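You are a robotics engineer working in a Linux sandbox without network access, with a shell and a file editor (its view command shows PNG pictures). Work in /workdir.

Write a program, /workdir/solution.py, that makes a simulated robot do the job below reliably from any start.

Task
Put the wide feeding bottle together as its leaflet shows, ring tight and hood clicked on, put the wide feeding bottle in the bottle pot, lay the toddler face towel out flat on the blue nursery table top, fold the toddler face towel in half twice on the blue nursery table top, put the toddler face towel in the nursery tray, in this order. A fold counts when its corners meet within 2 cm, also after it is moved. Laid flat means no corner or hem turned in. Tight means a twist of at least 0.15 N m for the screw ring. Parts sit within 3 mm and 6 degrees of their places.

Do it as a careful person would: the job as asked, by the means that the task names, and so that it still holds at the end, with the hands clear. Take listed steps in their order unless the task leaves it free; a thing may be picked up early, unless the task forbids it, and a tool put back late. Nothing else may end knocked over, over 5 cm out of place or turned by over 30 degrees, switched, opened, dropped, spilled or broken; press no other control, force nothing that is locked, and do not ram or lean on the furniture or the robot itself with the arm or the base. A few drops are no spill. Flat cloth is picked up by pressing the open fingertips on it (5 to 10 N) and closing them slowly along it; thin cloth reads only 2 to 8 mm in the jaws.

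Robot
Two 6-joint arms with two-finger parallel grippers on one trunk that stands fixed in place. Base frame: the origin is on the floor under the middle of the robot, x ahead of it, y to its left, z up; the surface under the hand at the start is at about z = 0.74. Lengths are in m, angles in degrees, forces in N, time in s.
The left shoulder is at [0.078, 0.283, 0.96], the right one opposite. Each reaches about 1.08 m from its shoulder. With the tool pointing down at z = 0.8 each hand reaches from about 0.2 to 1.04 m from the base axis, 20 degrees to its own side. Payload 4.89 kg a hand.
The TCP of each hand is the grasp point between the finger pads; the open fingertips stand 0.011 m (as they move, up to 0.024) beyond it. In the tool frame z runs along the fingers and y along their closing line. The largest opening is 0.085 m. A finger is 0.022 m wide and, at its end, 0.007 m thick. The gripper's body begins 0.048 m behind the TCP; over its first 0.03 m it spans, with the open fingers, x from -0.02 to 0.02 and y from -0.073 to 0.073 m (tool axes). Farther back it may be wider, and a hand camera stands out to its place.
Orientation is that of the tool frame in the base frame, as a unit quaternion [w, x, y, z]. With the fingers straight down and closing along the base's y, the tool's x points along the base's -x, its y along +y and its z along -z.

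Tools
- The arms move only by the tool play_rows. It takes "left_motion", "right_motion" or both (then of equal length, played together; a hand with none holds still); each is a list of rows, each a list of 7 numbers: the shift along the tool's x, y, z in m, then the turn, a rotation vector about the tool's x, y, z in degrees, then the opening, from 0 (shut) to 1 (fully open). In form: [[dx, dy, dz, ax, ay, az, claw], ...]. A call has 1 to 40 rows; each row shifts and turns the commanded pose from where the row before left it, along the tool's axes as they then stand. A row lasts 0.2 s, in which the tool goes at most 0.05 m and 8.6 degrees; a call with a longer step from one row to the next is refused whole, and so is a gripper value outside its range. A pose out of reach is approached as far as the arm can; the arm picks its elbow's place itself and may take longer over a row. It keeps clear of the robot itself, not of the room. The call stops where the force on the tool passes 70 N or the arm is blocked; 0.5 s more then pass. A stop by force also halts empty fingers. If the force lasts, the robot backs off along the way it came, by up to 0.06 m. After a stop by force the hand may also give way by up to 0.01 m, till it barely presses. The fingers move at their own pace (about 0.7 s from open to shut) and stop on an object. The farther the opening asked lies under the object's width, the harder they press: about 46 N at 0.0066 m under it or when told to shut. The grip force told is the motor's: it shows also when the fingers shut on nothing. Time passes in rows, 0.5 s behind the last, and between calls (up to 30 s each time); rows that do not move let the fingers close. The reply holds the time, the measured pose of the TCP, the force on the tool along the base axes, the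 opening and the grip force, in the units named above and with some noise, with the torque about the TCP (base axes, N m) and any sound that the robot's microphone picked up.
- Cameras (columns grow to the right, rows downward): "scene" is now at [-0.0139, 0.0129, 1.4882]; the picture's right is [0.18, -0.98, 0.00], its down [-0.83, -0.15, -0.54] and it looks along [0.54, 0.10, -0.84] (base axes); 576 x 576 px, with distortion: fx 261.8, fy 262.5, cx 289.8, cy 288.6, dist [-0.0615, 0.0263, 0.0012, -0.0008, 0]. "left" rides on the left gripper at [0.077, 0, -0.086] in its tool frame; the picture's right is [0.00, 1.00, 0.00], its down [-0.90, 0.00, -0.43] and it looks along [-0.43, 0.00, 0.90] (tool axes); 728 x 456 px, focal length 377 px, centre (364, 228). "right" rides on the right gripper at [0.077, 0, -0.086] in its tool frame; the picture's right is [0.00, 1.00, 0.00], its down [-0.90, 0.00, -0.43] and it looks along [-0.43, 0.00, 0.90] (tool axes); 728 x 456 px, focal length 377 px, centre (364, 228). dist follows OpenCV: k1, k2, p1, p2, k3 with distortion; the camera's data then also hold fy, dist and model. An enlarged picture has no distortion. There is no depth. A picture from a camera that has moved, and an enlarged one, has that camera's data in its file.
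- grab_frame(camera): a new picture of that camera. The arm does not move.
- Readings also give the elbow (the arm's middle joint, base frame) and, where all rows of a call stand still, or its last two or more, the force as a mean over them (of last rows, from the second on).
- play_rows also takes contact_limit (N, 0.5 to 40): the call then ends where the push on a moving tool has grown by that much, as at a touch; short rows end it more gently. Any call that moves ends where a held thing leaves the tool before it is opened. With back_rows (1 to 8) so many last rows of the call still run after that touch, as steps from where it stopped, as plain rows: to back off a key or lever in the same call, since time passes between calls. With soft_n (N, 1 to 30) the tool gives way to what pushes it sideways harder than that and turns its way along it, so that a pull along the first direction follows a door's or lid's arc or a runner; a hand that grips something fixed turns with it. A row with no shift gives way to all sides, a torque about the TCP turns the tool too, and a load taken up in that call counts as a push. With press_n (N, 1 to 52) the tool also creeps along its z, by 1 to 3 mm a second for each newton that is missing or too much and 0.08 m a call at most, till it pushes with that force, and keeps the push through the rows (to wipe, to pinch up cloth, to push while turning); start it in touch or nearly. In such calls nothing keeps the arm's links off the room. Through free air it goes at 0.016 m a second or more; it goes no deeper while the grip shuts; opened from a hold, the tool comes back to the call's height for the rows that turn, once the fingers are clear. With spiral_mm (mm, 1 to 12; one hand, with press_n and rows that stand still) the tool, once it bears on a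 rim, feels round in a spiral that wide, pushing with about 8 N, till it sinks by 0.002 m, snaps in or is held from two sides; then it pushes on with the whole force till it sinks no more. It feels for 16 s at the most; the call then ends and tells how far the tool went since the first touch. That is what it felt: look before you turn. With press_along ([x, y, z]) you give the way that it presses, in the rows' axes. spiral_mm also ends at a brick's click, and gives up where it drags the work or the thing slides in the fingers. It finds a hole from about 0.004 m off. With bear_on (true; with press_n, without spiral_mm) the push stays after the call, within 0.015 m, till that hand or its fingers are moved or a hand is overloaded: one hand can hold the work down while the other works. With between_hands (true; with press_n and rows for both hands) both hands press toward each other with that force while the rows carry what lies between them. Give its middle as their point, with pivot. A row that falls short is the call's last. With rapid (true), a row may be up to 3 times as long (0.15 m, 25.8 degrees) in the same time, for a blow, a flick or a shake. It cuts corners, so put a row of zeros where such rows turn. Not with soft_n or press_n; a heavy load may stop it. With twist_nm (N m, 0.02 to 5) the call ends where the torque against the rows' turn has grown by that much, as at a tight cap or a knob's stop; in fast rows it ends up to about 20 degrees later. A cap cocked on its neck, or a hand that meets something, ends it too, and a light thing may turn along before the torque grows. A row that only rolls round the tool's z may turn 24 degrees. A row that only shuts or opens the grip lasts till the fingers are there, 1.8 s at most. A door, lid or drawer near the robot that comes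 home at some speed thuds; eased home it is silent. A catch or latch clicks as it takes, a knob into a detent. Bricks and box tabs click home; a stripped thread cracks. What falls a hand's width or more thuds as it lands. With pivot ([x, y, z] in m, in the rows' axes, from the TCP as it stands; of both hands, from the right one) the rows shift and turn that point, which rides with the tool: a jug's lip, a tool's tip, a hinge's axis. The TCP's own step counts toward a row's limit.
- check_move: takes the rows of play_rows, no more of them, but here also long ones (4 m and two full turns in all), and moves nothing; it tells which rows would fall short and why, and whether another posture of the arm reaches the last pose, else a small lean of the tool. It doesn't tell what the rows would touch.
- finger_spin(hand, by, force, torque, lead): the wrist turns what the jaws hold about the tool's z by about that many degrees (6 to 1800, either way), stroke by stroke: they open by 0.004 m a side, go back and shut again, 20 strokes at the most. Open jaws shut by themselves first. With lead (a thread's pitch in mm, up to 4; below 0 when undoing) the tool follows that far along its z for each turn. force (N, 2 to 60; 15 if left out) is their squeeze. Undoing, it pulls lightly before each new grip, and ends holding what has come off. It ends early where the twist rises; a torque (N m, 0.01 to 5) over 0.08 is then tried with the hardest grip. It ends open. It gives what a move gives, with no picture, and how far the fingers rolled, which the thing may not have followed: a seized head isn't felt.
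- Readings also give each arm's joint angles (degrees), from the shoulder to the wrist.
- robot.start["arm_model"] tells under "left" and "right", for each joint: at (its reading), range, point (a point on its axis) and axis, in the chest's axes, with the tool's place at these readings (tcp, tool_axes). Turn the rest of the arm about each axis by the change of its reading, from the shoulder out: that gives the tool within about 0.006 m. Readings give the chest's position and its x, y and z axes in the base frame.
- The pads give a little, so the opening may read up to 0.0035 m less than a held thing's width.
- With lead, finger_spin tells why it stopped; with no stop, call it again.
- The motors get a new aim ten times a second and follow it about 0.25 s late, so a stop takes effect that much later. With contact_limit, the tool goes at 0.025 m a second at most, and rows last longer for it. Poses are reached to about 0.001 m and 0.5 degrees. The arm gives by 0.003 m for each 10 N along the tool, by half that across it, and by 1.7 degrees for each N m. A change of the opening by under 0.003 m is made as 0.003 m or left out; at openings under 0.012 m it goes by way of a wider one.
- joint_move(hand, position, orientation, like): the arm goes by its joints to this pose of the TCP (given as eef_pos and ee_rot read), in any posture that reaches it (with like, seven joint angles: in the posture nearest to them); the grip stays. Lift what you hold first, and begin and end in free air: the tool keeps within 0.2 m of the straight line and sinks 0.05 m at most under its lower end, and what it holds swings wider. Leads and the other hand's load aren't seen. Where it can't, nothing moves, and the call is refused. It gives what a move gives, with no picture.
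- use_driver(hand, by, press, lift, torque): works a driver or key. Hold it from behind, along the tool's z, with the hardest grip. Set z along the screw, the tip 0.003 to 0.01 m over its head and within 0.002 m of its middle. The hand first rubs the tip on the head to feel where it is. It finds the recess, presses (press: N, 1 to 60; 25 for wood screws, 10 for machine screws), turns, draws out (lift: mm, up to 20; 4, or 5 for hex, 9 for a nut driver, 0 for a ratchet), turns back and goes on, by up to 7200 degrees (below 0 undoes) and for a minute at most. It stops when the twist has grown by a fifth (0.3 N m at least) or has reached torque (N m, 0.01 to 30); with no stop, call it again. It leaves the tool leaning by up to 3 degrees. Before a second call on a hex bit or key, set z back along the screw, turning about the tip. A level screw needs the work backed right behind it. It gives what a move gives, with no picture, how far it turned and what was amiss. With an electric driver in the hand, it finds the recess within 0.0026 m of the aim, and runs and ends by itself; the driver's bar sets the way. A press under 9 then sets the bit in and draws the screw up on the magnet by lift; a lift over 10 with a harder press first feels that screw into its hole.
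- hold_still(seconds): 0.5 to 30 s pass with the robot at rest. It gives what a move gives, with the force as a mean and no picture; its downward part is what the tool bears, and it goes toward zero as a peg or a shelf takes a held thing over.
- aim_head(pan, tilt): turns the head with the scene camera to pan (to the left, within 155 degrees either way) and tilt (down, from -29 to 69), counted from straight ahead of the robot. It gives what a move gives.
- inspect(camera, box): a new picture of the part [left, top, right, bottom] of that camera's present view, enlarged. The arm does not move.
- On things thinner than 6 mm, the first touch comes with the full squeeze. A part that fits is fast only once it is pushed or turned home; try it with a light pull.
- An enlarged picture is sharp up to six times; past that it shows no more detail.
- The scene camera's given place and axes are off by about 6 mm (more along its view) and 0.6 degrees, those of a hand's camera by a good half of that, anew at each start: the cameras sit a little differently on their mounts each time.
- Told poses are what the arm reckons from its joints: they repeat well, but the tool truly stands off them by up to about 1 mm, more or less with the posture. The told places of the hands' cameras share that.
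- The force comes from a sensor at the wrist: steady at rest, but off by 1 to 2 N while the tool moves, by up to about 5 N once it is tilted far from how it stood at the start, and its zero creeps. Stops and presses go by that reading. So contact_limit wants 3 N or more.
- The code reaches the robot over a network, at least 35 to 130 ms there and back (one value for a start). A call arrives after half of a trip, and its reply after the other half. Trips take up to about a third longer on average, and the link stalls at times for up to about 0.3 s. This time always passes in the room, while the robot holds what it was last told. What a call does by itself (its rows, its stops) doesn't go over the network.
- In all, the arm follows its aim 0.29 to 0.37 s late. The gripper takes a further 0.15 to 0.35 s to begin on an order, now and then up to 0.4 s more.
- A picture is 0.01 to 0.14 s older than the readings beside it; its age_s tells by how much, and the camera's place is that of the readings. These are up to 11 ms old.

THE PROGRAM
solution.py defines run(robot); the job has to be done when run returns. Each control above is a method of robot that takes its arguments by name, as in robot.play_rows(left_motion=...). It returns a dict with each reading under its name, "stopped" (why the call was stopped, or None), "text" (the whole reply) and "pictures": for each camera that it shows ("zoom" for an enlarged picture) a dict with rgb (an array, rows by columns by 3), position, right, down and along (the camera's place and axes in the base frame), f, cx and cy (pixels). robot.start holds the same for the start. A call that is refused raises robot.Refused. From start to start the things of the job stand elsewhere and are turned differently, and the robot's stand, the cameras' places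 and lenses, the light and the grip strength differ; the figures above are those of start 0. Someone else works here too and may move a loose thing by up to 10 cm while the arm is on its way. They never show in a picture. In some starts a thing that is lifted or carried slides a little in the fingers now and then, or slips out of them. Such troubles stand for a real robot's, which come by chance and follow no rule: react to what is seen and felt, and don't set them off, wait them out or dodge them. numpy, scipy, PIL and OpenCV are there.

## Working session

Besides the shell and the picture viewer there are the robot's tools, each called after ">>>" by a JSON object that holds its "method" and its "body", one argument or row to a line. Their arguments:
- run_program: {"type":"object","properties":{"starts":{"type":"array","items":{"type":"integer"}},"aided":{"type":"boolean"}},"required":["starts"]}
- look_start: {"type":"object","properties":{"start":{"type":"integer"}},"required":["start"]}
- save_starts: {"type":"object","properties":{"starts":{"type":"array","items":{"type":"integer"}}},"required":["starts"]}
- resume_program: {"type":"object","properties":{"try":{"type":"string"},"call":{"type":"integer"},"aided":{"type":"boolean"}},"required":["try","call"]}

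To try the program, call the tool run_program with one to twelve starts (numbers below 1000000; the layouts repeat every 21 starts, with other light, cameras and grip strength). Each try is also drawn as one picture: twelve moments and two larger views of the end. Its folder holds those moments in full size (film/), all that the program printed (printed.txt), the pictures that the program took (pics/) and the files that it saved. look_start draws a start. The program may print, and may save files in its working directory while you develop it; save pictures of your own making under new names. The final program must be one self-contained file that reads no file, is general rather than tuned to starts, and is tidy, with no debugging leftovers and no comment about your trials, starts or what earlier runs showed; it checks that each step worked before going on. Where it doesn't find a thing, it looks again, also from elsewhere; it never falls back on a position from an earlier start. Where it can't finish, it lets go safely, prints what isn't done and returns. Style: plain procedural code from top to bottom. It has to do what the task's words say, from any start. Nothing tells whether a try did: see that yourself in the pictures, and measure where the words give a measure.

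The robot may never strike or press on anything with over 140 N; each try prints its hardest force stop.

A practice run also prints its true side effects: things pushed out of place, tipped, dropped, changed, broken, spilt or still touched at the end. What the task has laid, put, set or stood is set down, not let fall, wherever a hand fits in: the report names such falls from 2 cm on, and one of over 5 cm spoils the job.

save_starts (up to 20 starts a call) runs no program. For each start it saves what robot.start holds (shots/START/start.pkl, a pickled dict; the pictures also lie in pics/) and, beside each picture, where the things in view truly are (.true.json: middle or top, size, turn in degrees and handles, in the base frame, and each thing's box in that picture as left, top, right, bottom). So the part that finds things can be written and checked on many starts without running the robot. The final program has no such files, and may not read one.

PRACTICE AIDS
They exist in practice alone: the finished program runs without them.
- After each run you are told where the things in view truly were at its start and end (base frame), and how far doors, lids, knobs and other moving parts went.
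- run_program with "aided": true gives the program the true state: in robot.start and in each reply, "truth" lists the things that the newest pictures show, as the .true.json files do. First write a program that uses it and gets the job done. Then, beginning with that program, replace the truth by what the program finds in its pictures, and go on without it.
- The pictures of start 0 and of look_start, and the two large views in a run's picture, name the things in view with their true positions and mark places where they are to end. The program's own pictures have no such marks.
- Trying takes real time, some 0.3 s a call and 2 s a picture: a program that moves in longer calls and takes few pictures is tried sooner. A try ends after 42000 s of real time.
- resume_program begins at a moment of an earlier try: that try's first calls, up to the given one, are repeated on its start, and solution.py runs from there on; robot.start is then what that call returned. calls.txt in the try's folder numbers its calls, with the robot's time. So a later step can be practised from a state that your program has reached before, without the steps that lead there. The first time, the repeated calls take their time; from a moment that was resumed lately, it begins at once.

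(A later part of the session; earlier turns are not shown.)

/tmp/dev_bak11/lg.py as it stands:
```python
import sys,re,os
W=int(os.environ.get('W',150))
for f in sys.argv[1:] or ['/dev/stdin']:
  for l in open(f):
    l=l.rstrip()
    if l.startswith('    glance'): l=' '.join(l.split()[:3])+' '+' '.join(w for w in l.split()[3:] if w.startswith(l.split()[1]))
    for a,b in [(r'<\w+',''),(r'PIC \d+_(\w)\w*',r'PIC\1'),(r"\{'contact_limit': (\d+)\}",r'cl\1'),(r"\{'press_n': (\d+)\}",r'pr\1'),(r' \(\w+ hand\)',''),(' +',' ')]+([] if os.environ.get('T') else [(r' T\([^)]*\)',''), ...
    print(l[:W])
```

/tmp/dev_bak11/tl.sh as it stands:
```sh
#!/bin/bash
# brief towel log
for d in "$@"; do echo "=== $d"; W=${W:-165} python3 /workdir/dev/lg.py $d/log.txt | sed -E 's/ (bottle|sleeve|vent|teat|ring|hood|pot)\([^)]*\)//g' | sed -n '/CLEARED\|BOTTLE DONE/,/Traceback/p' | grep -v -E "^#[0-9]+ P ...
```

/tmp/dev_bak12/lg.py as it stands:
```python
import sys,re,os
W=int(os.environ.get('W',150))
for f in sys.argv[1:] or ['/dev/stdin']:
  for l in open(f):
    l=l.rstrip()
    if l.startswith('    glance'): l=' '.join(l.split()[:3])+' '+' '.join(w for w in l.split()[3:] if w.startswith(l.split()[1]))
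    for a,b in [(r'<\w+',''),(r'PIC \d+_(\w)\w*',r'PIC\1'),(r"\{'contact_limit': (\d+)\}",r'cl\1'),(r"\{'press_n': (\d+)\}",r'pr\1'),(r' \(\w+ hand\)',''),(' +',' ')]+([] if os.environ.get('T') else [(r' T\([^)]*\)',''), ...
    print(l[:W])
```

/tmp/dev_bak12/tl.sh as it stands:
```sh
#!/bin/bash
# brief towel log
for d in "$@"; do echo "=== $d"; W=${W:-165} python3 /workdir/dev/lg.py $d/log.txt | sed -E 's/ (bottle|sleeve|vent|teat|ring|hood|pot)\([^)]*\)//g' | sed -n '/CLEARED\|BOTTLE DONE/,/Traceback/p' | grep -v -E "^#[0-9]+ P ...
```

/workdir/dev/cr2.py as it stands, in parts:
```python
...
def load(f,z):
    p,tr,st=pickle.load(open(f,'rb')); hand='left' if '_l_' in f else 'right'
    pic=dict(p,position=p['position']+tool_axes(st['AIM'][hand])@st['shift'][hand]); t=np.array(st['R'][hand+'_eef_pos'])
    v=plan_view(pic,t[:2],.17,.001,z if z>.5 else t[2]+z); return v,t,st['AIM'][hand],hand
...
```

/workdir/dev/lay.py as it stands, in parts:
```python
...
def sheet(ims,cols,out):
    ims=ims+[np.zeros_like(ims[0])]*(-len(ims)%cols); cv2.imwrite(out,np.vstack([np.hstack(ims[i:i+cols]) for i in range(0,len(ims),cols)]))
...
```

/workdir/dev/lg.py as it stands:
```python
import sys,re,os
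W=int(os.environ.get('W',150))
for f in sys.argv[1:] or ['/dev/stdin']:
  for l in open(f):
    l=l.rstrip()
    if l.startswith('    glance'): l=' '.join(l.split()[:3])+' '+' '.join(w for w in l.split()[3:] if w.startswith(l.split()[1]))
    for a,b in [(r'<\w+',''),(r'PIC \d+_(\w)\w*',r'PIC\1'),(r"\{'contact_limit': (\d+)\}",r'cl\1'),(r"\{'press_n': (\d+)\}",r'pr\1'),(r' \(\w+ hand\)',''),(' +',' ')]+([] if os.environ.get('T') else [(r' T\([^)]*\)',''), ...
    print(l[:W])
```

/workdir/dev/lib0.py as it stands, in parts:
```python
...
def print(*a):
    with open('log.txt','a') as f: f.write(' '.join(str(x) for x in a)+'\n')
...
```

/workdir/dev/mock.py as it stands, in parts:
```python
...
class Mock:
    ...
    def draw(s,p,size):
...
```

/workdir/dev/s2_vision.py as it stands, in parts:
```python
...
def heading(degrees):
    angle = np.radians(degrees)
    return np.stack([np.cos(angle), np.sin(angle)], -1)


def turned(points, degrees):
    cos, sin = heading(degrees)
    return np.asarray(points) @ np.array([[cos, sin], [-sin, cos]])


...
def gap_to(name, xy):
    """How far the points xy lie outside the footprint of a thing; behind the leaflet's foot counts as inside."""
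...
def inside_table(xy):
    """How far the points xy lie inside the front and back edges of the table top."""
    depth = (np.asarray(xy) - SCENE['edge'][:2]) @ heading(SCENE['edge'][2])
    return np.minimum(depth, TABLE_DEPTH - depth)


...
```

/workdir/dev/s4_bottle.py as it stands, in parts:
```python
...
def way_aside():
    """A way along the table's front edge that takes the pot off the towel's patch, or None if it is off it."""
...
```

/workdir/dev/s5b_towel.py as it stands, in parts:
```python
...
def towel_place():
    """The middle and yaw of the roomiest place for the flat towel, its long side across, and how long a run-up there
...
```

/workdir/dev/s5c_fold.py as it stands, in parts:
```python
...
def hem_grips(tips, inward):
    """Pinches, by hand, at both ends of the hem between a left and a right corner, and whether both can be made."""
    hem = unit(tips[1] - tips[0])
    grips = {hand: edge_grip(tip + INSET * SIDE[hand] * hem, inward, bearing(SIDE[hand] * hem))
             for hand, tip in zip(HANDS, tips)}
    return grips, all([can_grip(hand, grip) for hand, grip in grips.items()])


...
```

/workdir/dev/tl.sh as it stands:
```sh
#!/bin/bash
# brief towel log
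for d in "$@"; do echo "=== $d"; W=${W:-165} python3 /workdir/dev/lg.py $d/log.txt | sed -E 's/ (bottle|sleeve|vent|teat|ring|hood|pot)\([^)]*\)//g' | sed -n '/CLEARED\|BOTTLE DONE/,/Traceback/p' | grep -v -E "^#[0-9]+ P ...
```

```bash
cd /workdir && cat > dev/pl.py <<'EOF'
"""for each true layout: where the pot goes, where the towel goes, and the room for the pinches"""
import sys,numpy as np,cv2
sys.path.insert(0,'/workdir/dev'); import lay; from lay import G
g=type('g',(),{'__getattr__':lambda s,k:G[k]})()
G['MOUNTED'][:]=['sleeve','vent','teat','ring','hood']; G['ROUND']['bottle']+=[(0.159,0.0125)]
ims=[]; box=np.array([(-1,1),(-1,-1),(1,1),(1,-1)])*[.1325,.166]; rng=np.random.default_rng(0)
for s in range(21):
    im=lay.draw(s); P=G['PLACE']
    if 'bottle' in G['MOUNTED']: G['MOUNTED'].remove('bottle')
    way=g.way_aside(); G['MOUNTED'].append('bottle')
    if way: P['pot'][:2]=way[-1]; cv2.polylines(im,[lay.px(np.array(way))],0,(150,0,150),1); cv2.circle(im,tuple(map(int,lay.px(way[-1]))),10,(150,0,150),1)
    m,y,run=g.towel_place(); cv2.polylines(im,[lay.px(m+g.turned(box[[0,1,3,2]],y))],1,(0,160,220),1); ims.append(im)
    ok=np.zeros(3)
    for k in range(60):
        mm=m+rng.normal(0,(0.012,0.008)); yy=y+rng.normal(0,2); t=mm+g.turned(box,yy); w=-g.heading(yy)
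        ok+=[g.hem_grips(t[2:],w)[1],g.hem_grips(t[:2]-0.03*w,-w)[1],g.hem_grips(t[:2],-w)[1]]
    t=m+g.turned(box,y)
    print(s,'edge %.2f'%G['SCENE']['edge'][0],'pot',P['pot'][:2].round(2),'way',bool(way),'towel',m.round(3),y,'run %.0f'%(run*1000),'ok',(ok/60).round(2),'potd %.0f'%(1000*np.linalg.norm(t-P['pot'][:2],axis=1).min()),'gaps',[int(1000*g.gap_to(n,np.concatenate([np.linspace(t[a],t[b],9) for a,b in((0,1),(1,3),(3,2),(2,0))])).min()) for n in('tray','basket','leaflet')],'in %.0f'%(1000*g.inside_table(t).min()))
lay.sheet(ims,5,'/tmp/a.png')
EOF
python3 dev/pl.py
```

```text
0 edge 0.29 pot [ 0.33 -0.21] way True towel [0.522 0.134] -5 run 95 ok [1. 1. 1.] potd 193 gaps [57, 59, 93] in 85
1 edge 0.39 pot [ 0.43 -0.25] way True towel [0.632 0.093] 0 run 100 ok [1. 1. 1.] potd 187 gaps [65, 66, 94] in 109
2 edge 0.34 pot [ 0.5  -0.34] way False towel [0.589 0.02 ] 0 run 100 ok [1. 1. 1.] potd 198 gaps [67, 57, 86] in 117
3 edge 0.29 pot [ 0.35 -0.27] way False towel [0.484 0.044] 0 run 71 ok [0.68 0.92 0.87] potd 150 gaps [9, 12, 96] in 61
4 edge 0.39 pot [ 0.43 -0.32] way True towel [0.616 0.027] 5 run 100 ok [1. 1. 1.] potd 185 gaps [37, 33, 96] in 79
5 edge 0.39 pot [ 0.46 -0.3 ] way False towel [0.602 0.065] 0 run 100 ok [1. 1. 1.] potd 197 gaps [52, 53, 91] in 79
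6 edge 0.29 pot [ 0.37 -0.25] way False towel [0.505 0.095] 0 run 92 ok [1. 1. 1.] potd 177 gaps [83, 65, 89] in 82
7 edge 0.39 pot [ 0.43 -0.39] way True towel [ 0.63  -0.041] 0 run 100 ok [1. 1. 1.] potd 192 gaps [47, 52, 96] in 107
8 edge 0.29 pot [ 0.33 -0.32] way True towel [0.5   0.032] 5 run 73 ok [1. 1. 1.] potd 180 gaps [46, 42, 100] in 63
9 edge 0.29 pot [ 0.33 -0.2 ] way True towel [0.538 0.143] 0 run 100 ok [1. 1. 1.] potd 191 gaps [56, 54, 87] in 116
10 edge 0.39 pot [ 0.43 -0.34] way True towel [0.63  0.006] 0 run 100 ok [1. 1. 1.] potd 193 gaps [93, 84, 96] in 107
11 edge 0.29 pot [ 0.33 -0.37] way True towel [ 0.479 -0.028] 0 run 66 ok [1. 1. 1.] potd 175 gaps [55, 53, 86] in 56
12 edge 0.29 pot [ 0.33 -0.34] way True towel [0.535 0.008] 15 run 86 ok [1. 1. 1.] potd 192 gaps [43, 44, 92] in 74
13 edge 0.24 pot [ 0.28 -0.22] way True towel [0.515 0.126] 10 run 76 ok [1. 1. 1.] potd 207 gaps [46, 74, 67] in 115
14 edge 0.39 pot [ 0.43 -0.26] way True towel [0.595 0.084] 5 run 100 ok [1. 1. 1.] potd 174 gaps [54, 57, 117] in 59
15 edge 0.34 pot [ 0.44 -0.25] way False towel [0.562 0.082] 0 run 100 ok [1. 1. 1.] potd 163 gaps [36, 36, 113] in 90
16 edge 0.29 pot [ 0.33 -0.37] way True towel [ 0.508 -0.022] 0 run 95 ok [1. 1. 1.] potd 183 gaps [34, 31, 81] in 85
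17 edge 0.34 pot [ 0.38 -0.4 ] way True towel [ 0.507 -0.053] 0 run 94 ok [1. 1. 1.] potd 184 gaps [36, 39, 169] in 35
18 edge 0.44 pot [ 0.64 -0.28] way False towel [0.686 0.038] 0 run 100 ok [0.82 0.93 1.  ] potd 170 gaps [15, 10, 90] in 114
19 edge 0.39 pot [ 0.45 -0.14] way False towel [0.617 0.171] -5 run 100 ok [1.   1.   0.98] potd 155 gaps [33, 40, 95] in 81
20 edge 0.34 pot [ 0.43 -0.34] way False towel [0.585 0.007] 0 run 100 ok [1. 1. 1.] potd 187 gaps [90, 79, 90] in 113
```

View /tmp/a.png

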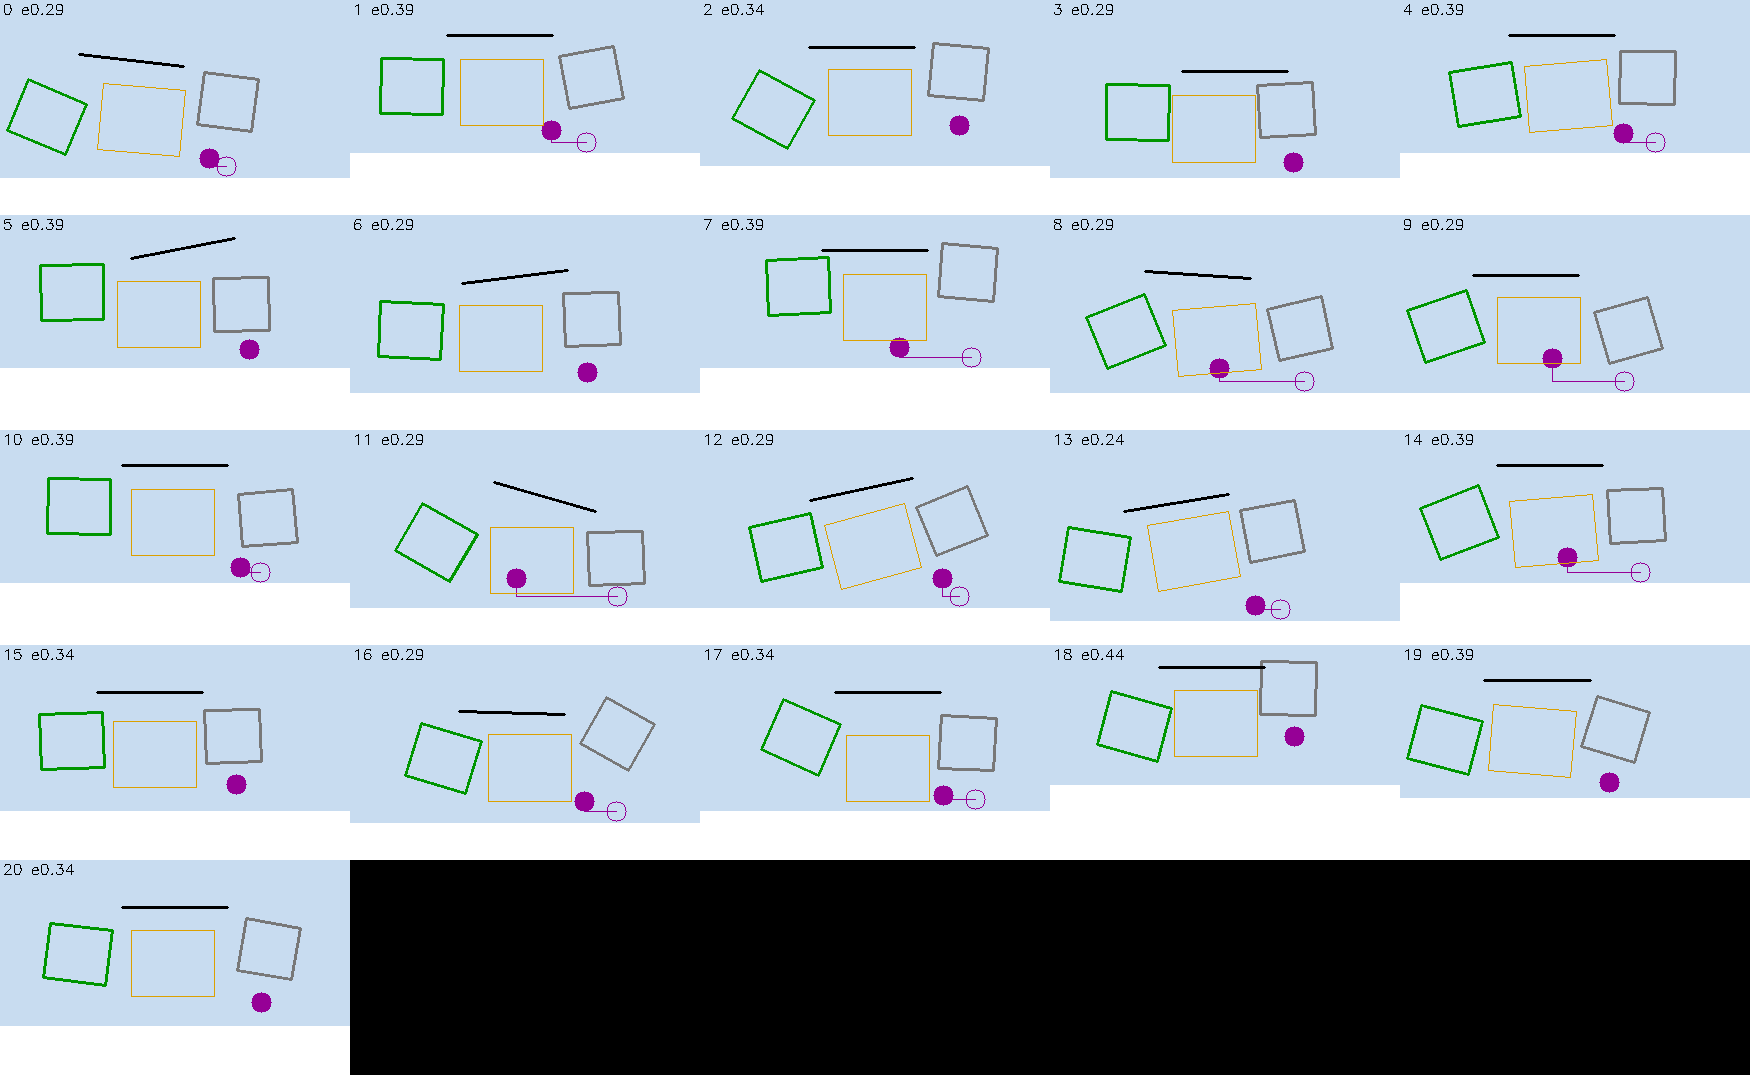

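```bash
cd /workdir && cat > /tmp/q.py <<'EOF'
import sys,pickle,glob,numpy as np
sys.path.insert(0,'/workdir/dev'); import lay; from lay import G
for d in sorted(glob.glob('runs/02[5678]_*')):
    s=int(d.split('start')[1]); fs=sorted(glob.glob(d+'/*survey_look_at_towel.pkl'))
    if not fs: continue
    p,t,st=pickle.load(open(fs[-1],'rb')); lay.load(s%21); P=G['PLACE']
    print(d[5:],'edge',st['edge'].round(3),'true %.3f'%G['SCENE']['edge'][0],*[f"{n} d{(1000*(st['PLACE'][n][:2]-P[n][:2])).round()} y{st['PLACE'][n][2]:.0f}/{P[n][2]:.0f}" for n in('tray','basket','leaflet') if n in st['PLACE']])
EOF
python3 /tmp/q.py; grep -n towel_place runs/028_start12/log.txt
```

```text
028_start8 edge [0.288 0.001 0.   ] true 0.290 tray d[-4.  6.] y12/-77 basket d[7. 3.] y21/-68 leaflet d[2. 2.] y-4/-4
302:    towel_place at (487,27) yaw 0 run 74
322:    towel_place at (487,27) yaw 0 run 74
353:    towel_place at (487,27) yaw 0 run 74
```

```bash
cd /workdir && ls runs/028_start12 | head; ls runs/028_start12 | wc -l; ls runs/028_start8 | wc -l; df -h . | tail -1; cat > /tmp/q.py <<'EOF'
import sys,pickle,glob,numpy as np
sys.path.insert(0,'/workdir/dev'); import lay; from lay import G
for d in sorted(glob.glob('runs/02[5678]_*')):
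    s=int(d.split('start')[1]); fs=sorted(glob.glob(d+'/*.pkl'))
    if not fs: print(d,'none'); continue
    p,t,st=pickle.load(open(fs[-1],'rb')); lay.load(s%21); P=G['PLACE']
    print(d[5:],'edge',st['edge'].round(3),'true %.3f'%G['SCENE']['edge'][0],*[f"{n} d{(1000*(st['PLACE'][n][:2]-P[n][:2])).round()} y{st['PLACE'][n][2]:.0f}/{P[n][2]:.0f}" for n in('tray','basket','leaflet') if n in st['PLACE']])
EOF
python3 /tmp/q.py
```

```text
002_s_begin_experiment.jpg
002_s_begin_experiment.pkl
003_s_survey_begin.jpg
003_s_survey_begin.pkl
005_r_glance_close_on.jpg
005_r_glance_close_on.pkl
008_r_close_on_stand_bottle_clear.jpg
008_r_close_on_stand_bottle_clear.pkl
015_r_glance_close_on.jpg
015_r_glance_close_on.pkl
197
229
/dev/vda        252G   11G   71G  13% /
025_start0 edge [0.291 0.001 0.   ] true 0.290 tray d[1. 5.] y-8/-98 basket d[-4. -9.] y-24/-113 leaflet d[-5. -2.] y-8/-7
025_start13 edge [ 0.235 -0.002  0.   ] true 0.240 tray d[-1. -1.] y10/-79 basket d[0. 2.] y-9/-99 leaflet d[-1. -0.] y9/9
025_start3 edge [ 0.283 -0.013  1.   ] true 0.290 tray d[ 3. -6.] y3/-87 basket d[0. 6.] y0/-91 leaflet d[5. 9.] y0/0
025_start7 edge [0.389 0.002 0.   ] true 0.390 tray d[-3.  2.] y-4/-95 basket d[1. 0.] y2/-88 leaflet d[15.  0.] y-4/0
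026_start0 edge [0.292 0.    0.   ] true 0.290 tray d[0. 4.] y-8/-98 basket d[ 1. -4.] y-24/-113 leaflet d[-4. -3.] y-8/-7
026_start11 edge [0.286 0.001 0.   ] true 0.290 tray d[ 1. -2.] y2/-88 basket d[6. 8.] y-30/-120 leaflet d[ 9. -4.] y-16/-16
026_start14 edge [ 0.386 -0.007  0.   ] true 0.390 tray d[ 3. -1.] y3/-87 basket d[-1.  5.] y21/-69 leaflet d[ -6. -11.] y3/0
026_start20 edge [ 0.337 -0.013  0.   ] true 0.340 tray d[1. 1.] y-9/-100 basket d[1. 0.] y-6/-97 leaflet d[  8. -49.] y6/0
026_start7 edge [0.39  0.002 0.   ] true 0.390 tray d[-2.  2.] y-4/-95 basket d[ 2. -0.] y2/-88 leaflet d[15. -0.] y-4/0
026_start9 edge [0.288 0.006 0.   ] true 0.290 tray d[ 3. -2.] y16/-74 basket d[-7. -6.] y18/-71 leaflet d[-2. -3.] y2/0
027_start1 edge [0.385 0.008 0.   ] true 0.390 tray d[-3.  1.] y10/-79 basket d[ 0. -2.] y0/-91 leaflet d[-11.  -2.] y12/0
027_start10 edge [ 0.382 -0.001  1.   ] true 0.390 tray d[-17.  53.] y-74/-85 basket d[-5. 10.] y0/-91 leaflet d[-21. -37.] y-8/0
027_start16 edge [ 0.284 -0.003  0.   ] true 0.290 tray d[ 3. -3.] y-28/-119 basket d[-2.  1.] y-15/-107 leaflet d[ 1. -0.] y-2/-2
027_start2 edge [0.341 0.005 0.   ] true 0.340 tray d[3. 5.] y-6/-96 basket d[ 1. -3.] y-30/-119 leaflet d[-19. 109.] y-9/0
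027_start5 edge [ 0.381 -0.002  1.   ] true 0.390 tray d[2. 3.] y2/-89 basket d[-2.  9.] y3/-89 leaflet d[6. 8.] y12/11
028_start12 edge [ 0.285 -0.003  0.   ] true 0.290 tray d[1. 1.] y22/-68 basket d[-0.  5.] y12/-77 leaflet d[2. 5.] y12/12
028_start14 edge [ 0.386 -0.006  0.   ] true 0.390 tray d[ 3. -0.] y3/-87 basket d[-1.  6.] y21/-69 leaflet d[ -6. -10.] y3/0
028_start15 edge [ 0.336 -0.009  1.   ] true 0.340 tray d[ 3. -2.] y2/-88 basket d[1. 7.] y2/-88 leaflet d[-13.  13.] y3/0
028_start17 edge [ 0.333 -0.009  0.   ] true 0.340 tray d[ 3. -0.] y-3/-93 basket d[-1.  3.] y-24/-114 leaflet d[-28. -91.] y-4/0
028_start19 edge [0.389 0.005 1.   ] true 0.390 tray d[1. 4.] y-16/-107 basket d[-9. -9.] y-15/-105 leaflet d[-10.  17.] y6/0
028_start8 edge [0.288 0.001 0.   ] true 0.290 tray d[-4.  6.] y12/-77 basket d[7. 3.] y21/-68 leaflet d[2. 2.] y-4/-4
```

```bash
cd /workdir && grep -n "put_in_pot" runs/028_start8/log.txt | grep -v PIC | cut -c1-220; grep -h "put_in_pot" runs/028_start1[2459]/log.txt | grep touch | cut -c1-220; grep -h -A3 "glance_put_in_pot" runs/028_start8/log.txt | cut -c1-200
```

```text
157:#126 252s carry:573<put_in_pot<experiment R(434.4,25.9,970.1) o50.3 F(-1.3,0.8,-1.4)  
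160:#128 253s put_in_pot:928<experiment R(384.8,23.7,970.9) o50.3 F(0.2,0.2,-0.8)  
161:#129 257s put_in_pot:929<experiment R(384.8,24,917.3) o50.3 F(-1.3,0.7,-1.2) T(-9,-19,1) {'contact_limit': 4} row 13 (right hand): touch
163:#131 259s carry:573<put_in_pot<experiment R(434.7,23.4,967.3) o50.3 F(-1,0.4,-0.7)  
166:#133 260s put_in_pot:928<experiment R(384.1,23.4,968.1) o50.3 F(0.2,0.8,-1)  
167:#134 264s put_in_pot:929<experiment R(384.4,23.8,909.8) o50.3 F(-0.1,0.5,1.5) T(-6,-7,0) {'contact_limit': 4} row 14 (right hand): touch
169:#136 266s carry:573<put_in_pot<experiment R(434.7,23.8,967.4) o50.3 F(-0.7,1,-0.8)  
172:#138 268s put_in_pot:928<experiment R(384.5,24.1,967.3) o50.3 F(0.1,0.3,-0.6)  
173:#139 271s put_in_pot:929<experiment R(384,24.1,911.1) o50.3 F(0.5,0.4,0.9) T(-4,2,0) {'contact_limit': 4} row 14 (right hand): touch
175:#141 273s carry:573<put_in_pot<experiment R(433.8,24,968.2) o50.3 F(-1,-0.1,-1.3)  
178:#143 275s put_in_pot:928<experiment R(382.5,24.2,968.1) o50.3 F(-0.8,0.9,-0.8)  
179:#144 278s put_in_pot:929<experiment R(383,24.4,913.1) o50.3 F(-0.5,-0.2,0.4) T(2,-13,2) {'contact_limit': 4} row 13 (right hand): touch
181:#146 280s carry:573<put_in_pot<experiment R(433.1,23.9,967.1) o50.3 F(-1.2,0.4,-0.8)  
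184:#148 282s put_in_pot:928<experiment R(381.5,24.3,967.8) o50.3 F(-0.6,1,-2.1)  
185:#149 285s put_in_pot:929<experiment R(381.8,24.7,912) o50.3 F(0.1,0.5,0.4) T(-6,-3,0) {'contact_limit': 4} row 13 (right hand): touch
#194 390s put_in_pot:929<experiment R(406.7,-266.5,879.7) o50.4 F(-0.2,0.8,0.7) T(-9,-7,2) {'contact_limit': 4} row 21 (right hand): touch
#146 269s put_in_pot:929<experiment R(490.9,29.8,875.6) o50.5 F(-0.2,0.5,1.2) T(-3,-1,-1) {'contact_limit': 4} row 21 (right hand): touch
#149 278s slide_pot:911<put_in_pot<experiment R(427.8,-251.9,875.6) o50.5 F(0.4,0.6,0.4) T(-10,5,-1) {'contact_limit': 4} row 3 (right hand): touch
#139 283s put_in_pot:929<experiment R(442.1,-248.9,879.9) o50.8 F(-1,0.9,0.8) T(-10,-15,-1) {'contact_limit': 4} row 21 (right hand): touch
#162 334s put_in_pot:929<experiment R(450.9,-137.9,882.2) o50.8 F(-0.4,0,1.5) T(-1,-3,1) {'contact_limit': 4} row 21 (right hand): touch
#127 PIC 127_r_glance_put_in_pot bottle(433,26,890,1) sleeve(433,26,865,1) vent(433,26,941,1) teat(434,26,967,1) ring(433,26,942,1) hood(434,26,969,1)
    glance pot True pot(384,23)
#128 253s put_in_pot:928<experiment R(384.8,23.7,970.9) o50.3 F(0.2,0.2,-0.8)  
#129 257s put_in_pot:929<experiment R(384.8,24,917.3) o50.3 F(-1.3,0.7,-1.2) T(-9,-19,1) {'contact_limit': 4} row 13 (right hand): touch
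--
#132 PIC 132_r_glance_put_in_pot bottle(432,24,887,2) sleeve(431,24,862,1) vent(433,24,938,2) teat(434,24,964,2) ring(433,24,940,2) hood(434,23,966,2)
    glance pot True pot(384,23)
#133 260s put_in_pot:928<experiment R(384.1,23.4,968.1) o50.3 F(0.2,0.8,-1)  
#134 264s put_in_pot:929<experiment R(384.4,23.8,909.8) o50.3 F(-0.1,0.5,1.5) T(-6,-7,0) {'contact_limit': 4} row 14 (right hand): touch
--
#137 PIC 137_r_glance_put_in_pot bottle(432,24,887,2) sleeve(431,24,862,1) vent(433,24,938,2) teat(434,24,964,2) ring(433,24,940,2) hood(434,24,966,2)
    glance pot True pot(383,24)
#138 268s put_in_pot:928<experiment R(384.5,24.1,967.3) o50.3 F(0.1,0.3,-0.6)  
#139 271s put_in_pot:929<experiment R(384,24.1,911.1) o50.3 F(0.5,0.4,0.9) T(-4,2,0) {'contact_limit': 4} row 14 (right hand): touch
--
#142 PIC 142_r_glance_put_in_pot bottle(431,24,888,2) sleeve(430,25,862,1) vent(432,24,939,2) teat(433,24,965,2) ring(433,24,940,2) hood(433,24,967,2)
    glance pot True pot(382,24)
#143 275s put_in_pot:928<experiment R(382.5,24.2,968.1) o50.3 F(-0.8,0.9,-0.8)  
#144 278s put_in_pot:929<experiment R(383,24.4,913.1) o50.3 F(-0.5,-0.2,0.4) T(2,-13,2) {'contact_limit': 4} row 13 (right hand): touch
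--
#147 PIC 147_r_glance_put_in_pot bottle(430,24,887,2) sleeve(429,25,862,1) vent(432,24,938,2) teat(432,24,964,2) ring(432,24,939,2) hood(433,24,966,2)
    glance pot True pot(381,24)
#148 282s put_in_pot:928<experiment R(381.5,24.3,967.8) o50.3 F(-0.6,1,-2.1)  
#149 285s put_in_pot:929<experiment R(381.8,24.7,912) o50.3 F(0.1,0.5,0.4) T(-6,-3,0) {'contact_limit': 4} row 13 (right hand): touch
```

```bash
cd /workdir && python3 dev/cr4.py runs/02[678]_* 2>&1 | tail -40; cat dev/cr6.py | head -40
```

```text
026_start20 105 l front 54 back 81 side 24 | err -13 lands 51 | lat err -8 inset 14
026_start20 105 r front 57 back 76 side 2 | err -17 lands 46 | lat err 14 inset 16
026_start7 117 l front 40 back -9 side 67 | err -9 lands 42 | lat err -13 inset 11
026_start7 117 r front 64 back 77 side 4 | err -20 lands 45 | lat err 11 inset 16
027_start1 96 l front 45 back 83 side 28 | err -2 lands 43 | lat err -11 inset 18
027_start1 96 r front 44 back 86 side 3 | err 1 lands 46 | lat err 11 inset 13
027_start10 123 l front 45 back 72 side 25 | err 25 lands 62 | lat err -11 inset 15
027_start10 123 r front 47 back 77 side 3 | err 12 lands 59 | lat err 7 inset 12
027_start16 94 l front 45 back 76 side 27 | err 21 lands 63 | lat err -17 inset 12
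027_start16 94 r front 46 back 87 side 4 | err 2 lands 47 | lat err 14 inset 16
027_start5 107 l front 45 back 73 side 27 | err 18 lands 59 | lat err -13 inset 15
027_start5 107 r front 45 back 89 side 3 | err 0 lands 45 | lat err 10 inset 14
027_start5 229 r front 42 back 95 side 3 | err -24 lands 21 | lat err 7 inset 7
028_start14 239 l front 43 back 86 side 27 | err 7 lands 45 | lat err -17 inset 12
028_start14 239 r front 58 back 75 side 4 | err -5 lands 55 | lat err 10 inset 12
028_start14 504 r front 50 back 82 side 2 | err -31 lands 17 | lat err -1 inset 3
028_start15 253 l front 56 back 75 side 27 | err 4 lands 48 | lat err -14 inset 12
028_start15 253 r front 53 back 80 side 3 | err -8 lands 46 | lat err 13 inset 18
028_start17 212 l front 49 back 85 side 27 | err -3 lands 47 | lat err -10 inset 18
028_start17 212 r front 53 back 78 side 3 | err -4 lands 48 | lat err 10 inset 12
028_start19 353 l front 54 back 77 side 27 | err -2 lands 45 | lat err -16 inset 12
028_start19 353 r front 54 back 79 side 3 | err -10 lands 44 | lat err 14 inset 17
[0] [-0.9  41.81] sd 12.7
[1] [-0.01 -1.9 ] sd 13.8
[0, 1] [-0.93  0.05 39.64] sd 12.6
"""replays fold_gauge and stacked_corners on saved pictures"""
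import sys,pickle,glob,re,numpy as np,cv2
src=''.join(open('/workdir/dev/'+f).read() for f in('s1_head.py','s2_vision.py','s3_move.py','s5a_cloth.py','s5b_towel.py','s5c_fold.py')); exec(src)
class R:
    def grab_frame(s,camera): return {'pictures':{camera:s.p}}
rob=R()
for d in sys.argv[1:]:
    L=open(d+'/log.txt').read().split('\n')
    for i,l in enumerate(L):
        m=re.match(r'#\d+ PIC (\d+_([lr])_(resting_corner|fold_gauge|layer_ends|stacked_corners)_(\w+))',l)
        if not m: continue
        p,tr,st=pickle.load(open(f'{d}/{m[1]}.pkl','rb')); rob.p=p; h={'l':'left','r':'right'}[m[2]]
        AIM.update(st['AIM']); READING.update(st['R']); SCENE.update(st['shift'])
        c=[np.array(q['own_corners']) for q in tr or [] if 'own_corners' in q]; c=c[0] if c else None
        way=heading(AIM[h][3]+90); A=abs(way[0])>.7 and 'tray' not in m[4]; way*=-np.sign(way[0 if A else 1])
        if m[3] in('resting_corner','fold_gauge'):
            r=fold_gauge(rob,h,way,.03 if A else .065)
            if r: f=1000*(r[0]-tcp(h)[:2])@way; print(d[5:],m[1][:5],'A' if A else 'B','front %.0f back %.0f d %.0f'%(f,1000*r[1],f+1000*r[1]))
        else:
            at=np.array([float(v) for v in re.search(r'at\(([^)]*)\)',L[i+1])[1].split(',')])/1000
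            r=stacked_corners(rob,h,at,way,{'fold_lengthwise':2,'fold_across':4,'put_in_tray':5}[m[4]])
            ax=np.array([way,across(way)*np.sign(across(way)@-heading(AIM[h][3]))])
            t=None if c is None else (c[np.argsort(-c[:,2]),:2]-at)@ax.T
            if t is not None: t=t[np.linalg.norm(t,axis=1)<.1]
            print(d[5:],m[1][:5],m[4],(1000*r).round().astype(int).tolist(),'spread %.0f'%(1000*spread_of(r)),'' if t is None else f'TRUE {(1000*t).round().astype(int).tolist()} {1000*spread_of(t):.0f}')
```

```bash
cd /workdir && for d in runs/02[678]_*; do grep -H -E "pinch:[0-9]+<.*fold_lengthwise|fold_lengthwise =>" $d/log.txt | grep -v press_n | sed -E 's/F\([^)]*\)//g; s/runs\///; s/\/log.txt//' | awk '/pinch/{l=$0; if($0 ~ /o[0-9]\.[0-9] .*o[0-9]\.[0-9]/) print $1,$2,$4,$5,$6,$7; next} {print}' ; done | cut -c1-150
```

```text
026_start20:#104 203s L(683.8,153.5,779.4) o4.5 R(674.5,-140.1,778.5) o3.8
026_start20:    fold_lengthwise => True
026_start7:#116 210s L(763.7,104.8,777.9) o4.9 R(703.3,-185.1,777.2) o4.9
026_start7:    fold_lengthwise => False
027_start1:#95 197s L(693.8,224.3,779.4) o4.3 R(703.1,-67.7,777.5) o4.3
027_start1:    fold_lengthwise => True
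027_start10:#122 248s L(686,193.8,778.4) o4.3 R(695.5,-105.7,775) o6.5
027_start10:    fold_lengthwise => True
027_start16:#93 197s L(588.5,126.1,779.2) o5.3 R(593.7,-171.4,779.1) o3.9
027_start16:    fold_lengthwise => True
027_start5:#106 204s L(690.1,216,778.6) o4.5 R(691,-76,778) o3.9
027_start5:    fold_lengthwise => True
027_start5:#228 399s L(686.2,216.1,778.8) o6.4 R(685.9,-83.3,779) o3.9
027_start5:    fold_lengthwise => True
028_start12:    fold_lengthwise => None
028_start12:    fold_lengthwise => None
028_start12:    fold_lengthwise => None
028_start12:    fold_lengthwise => None
028_start12:    fold_lengthwise => None
028_start12:    fold_lengthwise => None
028_start12:    fold_lengthwise => None
028_start12:    fold_lengthwise => None
028_start14:#238 431s L(699,245.6,778.5) o4.9 R(692.6,-55.1,779.1) o4.2
028_start14:    fold_lengthwise => 10,9,8,-3
028_start14:#503 834s L(691.1,243.9,778.9) o5.3 R(688.7,-57.9,779.6) o6.1
028_start14:    fold_lengthwise => 7,-39,-10,-31
028_start15:#252 498s L(662.5,246.4,779.1) o4.3 R(694.8,-41.5,779.4) o4.3
028_start15:    fold_lengthwise => 10,6,15,-8
028_start17:#211 421s L(612.8,97.8,778.4) o4.0 R(652.8,-182.3,779.2) o4.4
028_start17:    fold_lengthwise => 13,1,9,-5
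028_start19:#352 691s L(710.1,317.5,779.6) o4.3 R(683.4,26,779.6) o4.3
028_start19:    fold_lengthwise => 7,-2,10,-8
028_start8:    fold_lengthwise => None
028_start8:    fold_lengthwise => None
028_start8:    fold_lengthwise => None
028_start8:    fold_lengthwise => None
028_start8:    fold_lengthwise => None
028_start8:    fold_lengthwise => None
028_start8:    fold_lengthwise => None
028_start8:    fold_lengthwise => None
```

```bash
cd /workdir && for r in 029 030 031 032 033 034 035; do echo $r; grep -h RESULT runs/${r}_start15/log.txt | cut -c1-150; done; python3 dev/tr.py runs/02[4678]_* 2>&1 | tail -30; cat dev/tr.py | head -20
```

```text
029
RESULT start ( 13, -7) ( 15, -1) (  7, -3) spread 15 z [743. 749. 754. 762.] box [155. 179.]
RESULT scoop18 table ( 17,-18) ( 22,-24) ( 11,-21) spread 33 z [746. 746. 755. 763.] box [177. 180.]
RESULT scoop18 tray ( -3, -9) (  2,-18) (-12,-12) spread 18 z [748. 753. 761. 766.] box [173. 177.]
030
RESULT start ( 13, -7) ( 15, -1) (  7, -3) spread 15 z [743. 749. 754. 762.] box [155. 179.]
RESULT ridge centre table ( 12,-12) ( 15, -6) (  6, -2) spread 17 z [743. 747. 752. 759.] box [145. 176.]
031
RESULT start ( 13, -7) ( 15, -1) (  7, -3) spread 15 z [743. 749. 754. 762.] box [155. 179.]
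RESULT ridge v.42 u.55 table ( 10, 35) ( 12, 42) (  5, 44) spread 44 z [743. 743. 747. 753.] box [138. 175.]
RESULT ridge gap75 tray ( -1, 36) (  4, 42) ( -5, 47) spread 47 z [747. 747. 751. 758.] box [137. 185.]
032
RESULT start ( 13, -7) ( 15, -1) (  7, -3) spread 15 z [743. 749. 754. 762.] box [155. 179.]
RESULT ridge v.57 u.47 gap75 table ( 10, 13) ( 19, 28) (  7, 35) spread 35 z [743. 746. 745. 750.] box [138. 181.]
RESULT ridge v.55 drag tray ( 16,  4) ( 21, 29) (  9, 39) spread 40 z [747. 747. 751. 754.] box [144. 192.]
033
RESULT start ( 13, -7) ( 15, -1) (  7, -3) spread 15 z [743. 749. 754. 762.] box [155. 179.]
RESULT ridge v.57 u.5 gap75 drag80 table ( 17,-26) ( 21,-21) ( 10,-17) spread 31 z [747. 748. 754. 762.] box [166. 179.]
RESULT ridge v.52 u.55 drag70 tray ( 11,-14) ( 16,-12) (  4, -8) spread 20 z [748. 752. 757. 763.] box [144. 184.]
034
RESULT start ( 13, -7) ( 15, -1) (  7, -3) spread 15 z [743. 749. 754. 762.] box [155. 179.]
RESULT ridge 52/85 drag35 table ( 14, -0) ( 17,  6) ( 11,  8) spread 18 z [749. 755. 759. 768.] box [103. 183.]
RESULT ridge 52/75 drag35 tray ( 15, -8) ( 20, -1) ( 12,  4) spread 20 z [757. 762. 766. 771.] box [126. 180.]
035
RESULT start ( 13, -7) ( 15, -1) (  7, -3) spread 15 z [743. 749. 754. 762.] box [155. 179.]
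RESULT std drag6 tray ( -2, -4) (  2, -5) (-10, -0) spread 13 z [748. 753. 759. 766.] box [162. 175.]
027_start1   table ( 11,  4) ( 20,  2) (  6,  5) 20 tray (  0,  4) ( 11, -5) ( -5,  5) 19 change (-11,  0) ( -9, -8) (-11,  0) jaws 16.5 lean -28 turn 12 [747 753 760 767]
027_start10  table (  6, 15) ( 30,  6) (  9,-12) 30 tray (-20, 29) (  6, 19) (-14,  5) 35 change (-26, 14) (-24, 14) (-23, 17) jaws 11.9 lean -28 turn 10 [748 747 756 767]
027_start16  table ( 13,  2) ( 27, -3) ( 18,-22) 28 tray (  4,  1) ( 21,-12) (  7,-20) 24 change ( -9, -1) ( -6, -9) (-10,  2) jaws 12.3 lean -28 turn -30 [747 752 757 770]
027_start5   table ( 11,  1) ( 23, -0) (  9,-19) 23 tray ( -0,  5) ( 14, -7) ( -1,-10) 18 change (-11,  4) ( -9, -6) (-10,  9) jaws 16.0 lean -28 turn 0 [747 752 758 769]
028_start14  table ( 10, -6) (  9,  5) ( -1,  2) 14 tray (  4, -3) (  5, -1) (-11,  8) 19 change ( -6,  4) ( -4, -5) (-11,  6) jaws 13.7 lean -28 turn 6 [747 752 760 765]
028_start15  table ( 12, -8) ( 14, -2) (  7, -3) 15 tray (-19,  3) (-15, -1) (-22, -2) 22 change (-31, 10) (-29,  1) (-29,  1) jaws 13.2 lean -28 turn -6 [748 754 759 766]
028_start17  table ( 10, -1) ( 20, -6) (  5, -2) 21 tray ( -2,  2) (  8,-10) ( -8,  1) 20 change (-12,  3) (-11, -5) (-12,  3) jaws 15.2 lean -28 turn -15 [747 755 759 767]
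"""corner offsets (along way; toward near side) from the bottom corner, on the table and in the tray"""
import sys,pickle,glob,re,numpy as np,cv2
src=''.join(open('/workdir/dev/'+f).read() for f in('s1_head.py','s2_vision.py','s3_move.py','s5a_cloth.py','s5b_towel.py','s5c_fold.py')); exec(src)
def own(f):
    p,tr,st=pickle.load(open(f,'rb')); c=[np.array(q['own_corners']) for q in tr or [] if 'own_corners' in q]
    return (c[0] if c else None),st
for d in sys.argv[1:]:
    fs=sorted(glob.glob(d+'/*.pkl'))
    for i,f in enumerate(fs):
        if not re.search('pinch_(grip_folded|put_in_tray)',f): continue
        later=[g for g in fs[i+1:i+5] if 'look_at_towel' in g]
        if not later or not any('lay_folded' in g for g in fs[i+1:i+3]): continue
        c0,s0=own(f); c1,_=own(later[0]); _,s1=own(fs[i+1]); order=np.argsort(c0[:,2])
        out=[]
        for c,s in((c0,s0),(c1,s1)):
            way=heading(s['AIM']['right'][3]+90); way*=-np.sign(way[1]); ax=np.array([way,-across(way)])
            out.append(((c[order,:2]-c[order[0],:2])@ax.T*1000))
        fm=lambda a:' '.join('(%3.0f,%3.0f)'%tuple(v) for v in a[1:])
        print(d[5:].ljust(12),'table',fm(out[0]),'%2.0f'%spread_of(out[0]),'tray',fm(out[1]),'%2.0f'%spread_of(out[1]),'change',fm(out[1]-out[0]),'jaws %.1f'%(1000*s0['R']['right_opening']),'lean %.0f'%s1['AIM']['right'][5],'turn %.0f'%(s1['AIM']['right'][3]-s0['AIM']['right'][3]), (c1[order,2]*1000).round().astype(int))
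```

```bash
cd /workdir && for s in 14 15 17 19; do dev/tl.sh runs/028_start$s | grep -E "===|tip|length|=>|draw_taut|look_at" | sed -E 's/^#[0-9]+ //; s/ tip [LR]\([^)]*\)//; s/ change_hands length / L/; s/look_at_towel area ([0-9.]+).*/[\1]/; s/take_diagonal => /diag:/; s/pinch_corners => /pc:/; s/draw_taut /taut/' | tr -s ' \n' ' ' | fold -w 220; echo; done
```

```text
=== runs/028_start14 [0.0237] [0.0213] 317s o4.2 L0.276 334s o2.7 diag:True taut0.438 pc:True taut0.306 [0.0869] pc:True taut0.306 [0.0916] 441s fold_lengthwise:1512 L(521,240,782.8) o4.6 F1.4 R(513,-64.7,782.3) o3.4 F0 
fold_lengthwise => 10,9,8,-3 [0.0454] fold_across => 15 [0.0239] [0.0250] put_in_tray => 23 [0.0260] [0.0239] 543s o6.8 L0.088 560s o12.5 L0.172 577s o8.7 L0.128 lowest_tip none 593s o6.8 L0.124 612s o6.8 L0.301 630s o3.
0 L0.272 648s o2.7 L0.242 668s o6.1 L0.280 diag:False [0.0179] 726s o3.4 L0.195 741s o2.7 diag:True taut0.440 pc:True taut0.299 [0.0773] pc:True taut0.304 [0.0918] 847s fold_lengthwise:1512 L(543,227.2,783.3) o5.3 F0.8 R
(497.3,-77.1,782.4) o6.1 F0.6 fold_lengthwise => 7,-39,-10,-31 [0.0462] 
=== runs/028_start15 [0.0251] [0.0229] 329s o4.3 L0.204 349s o3.6 diag:True taut0.390 pc:True taut0.224 414s o3.3 L0.344 431s o2.6 diag:True taut0.439 pc:True taut0.311 [0.0887] 510s fold_lengthwise:1512 L(497.5,228.5,78
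2.9) o4.3 F1.1 R(528.4,-77.4,782.6) o4.3 F1 fold_lengthwise => 10,6,15,-8 [0.0468] fold_across => 19 [0.0258] [0.0250] put_in_tray => 23 [0.0260] [0.0238] 621s o2.3 L0.201 638s o2.6 diag:True taut0.440 pc:True taut0.293 
[0.0377] 727s o5.0 L0.192 744s o4.0 diag:True taut0.404 pc:True taut0.251 804s o2.6 L0.383 822s o2.6 diag:True taut0.416 pc:True taut0.291 [0.0517] 
=== runs/028_start17 [0.0184] [0.0170] 339s o5.1 L0.177 357s o2.5 diag:True taut0.434 pc:True taut0.296 [0.0867] 432s fold_lengthwise:1512 L(433.5,77.2,783.2) o4.0 F1.2 R(484.9,-225,782.7) o4.4 F-1.1 fold_lengthwise => 1
3,1,9,-5 [0.0454] fold_across => 15 [0.0253] [0.0254] put_in_tray => 22 [0.0264] [0.0242] 542s o7.6 L0.099 lowest_tip none 559s o0.0 lowest_tip none 572s o0.0 lowest_tip none 585s o0.0 lowest_tip none 599s o0.0 lowest_ti
p none 612s o0.0 lowest_tip none 625s o0.0 lowest_tip none 639s o0.0 diag:False [0.0255] 692s o5.1 L0.126 710s o4.7 L0.278 730s o4.7 L0.265 748s o4.4 L0.279 766s o2.9 L0.273 784s o5.5 L0.284 804s o3.6 L0.282 825s o4.0 
=== runs/028_start19 [0.0220] [0.0200] 374s o2.8 L0.163 392s o4.0 L0.292 408s o2.8 diag:True taut0.436 pc:True taut0.319 [0.0588] 496s o2.8 L0.201 512s o2.8 diag:True taut0.426 pc:True taut0.289 [0.0367] 606s o2.8 L0.175
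 626s o2.8 diag:True taut0.438 pc:True taut0.313 [0.0861] 701s fold_lengthwise:1512 L(549.3,331,781.1) o4.3 F-2.9 R(508.1,29,783.1) o4.3 F0.9 fold_lengthwise => 7,-2,10,-8 [0.0438] fold_across => 23 [0.0251] 770s o4.0 L0
.106 787s o4.3 L0.295 805s o0.0 819s o4.0 L0.291 840s o3.1 L0.284 858s o3.1 diag:True taut0.439 pc:True 
```

```bash
cd /workdir && for s in 15 19; do ls runs/028_start$s/*.jpg | grep -E "take_long_hem|draw_taut|pinch_pinch_corners|look_at_towel_spread" | sed 's/.*\///' | tr '\n' ' '; echo; done
```

```text
143_s_look_at_towel_spread_towel.jpg 144_s_look_at_towel_spread_towel.jpg 181_s_take_long_hem_spread_towel.jpg 191_s_pinch_pinch_corners.jpg 195_s_draw_taut_lay_flat.jpg 225_s_take_long_hem_spread_towel.jpg 235_s_pinch_pinch_corners.jpg 239_s_draw_taut_lay_flat.jpg 243_s_look_at_towel_spread_towel.jpg 244_s_look_at_towel_spread_towel.jpg 316_s_look_at_towel_spread_towel.jpg 317_s_look_at_towel_spread_towel.jpg 354_s_take_long_hem_spread_towel.jpg 363_s_pinch_pinch_corners.jpg 367_s_draw_taut_lay_flat.jpg 371_s_look_at_towel_spread_towel.jpg 372_s_look_at_towel_spread_towel.jpg 407_s_take_long_hem_spread_towel.jpg 416_s_pinch_pinch_corners.jpg 420_s_draw_taut_lay_flat.jpg 450_s_take_long_hem_spread_towel.jpg 460_s_pinch_pinch_corners.jpg 464_s_draw_taut_lay_flat.jpg 468_s_look_at_towel_spread_towel.jpg 469_s_look_at_towel_spread_towel.jpg 
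166_s_look_at_towel_spread_towel.jpg 167_s_look_at_towel_spread_towel.jpg 217_s_take_long_hem_spread_towel.jpg 226_s_pinch_pinch_corners.jpg 230_s_draw_taut_lay_flat.jpg 234_s_look_at_towel_spread_towel.jpg 235_s_look_at_towel_spread_towel.jpg 271_s_take_long_hem_spread_towel.jpg 280_s_pinch_pinch_corners.jpg 284_s_draw_taut_lay_flat.jpg 288_s_look_at_towel_spread_towel.jpg 289_s_look_at_towel_spread_towel.jpg 325_s_take_long_hem_spread_towel.jpg 335_s_pinch_pinch_corners.jpg 339_s_draw_taut_lay_flat.jpg 343_s_look_at_towel_spread_towel.jpg 344_s_look_at_towel_spread_towel.jpg 393_s_look_at_towel_spread_towel.jpg 394_s_look_at_towel_spread_towel.jpg 479_s_take_long_hem_spread_towel.jpg 489_s_pinch_pinch_corners.jpg 
```

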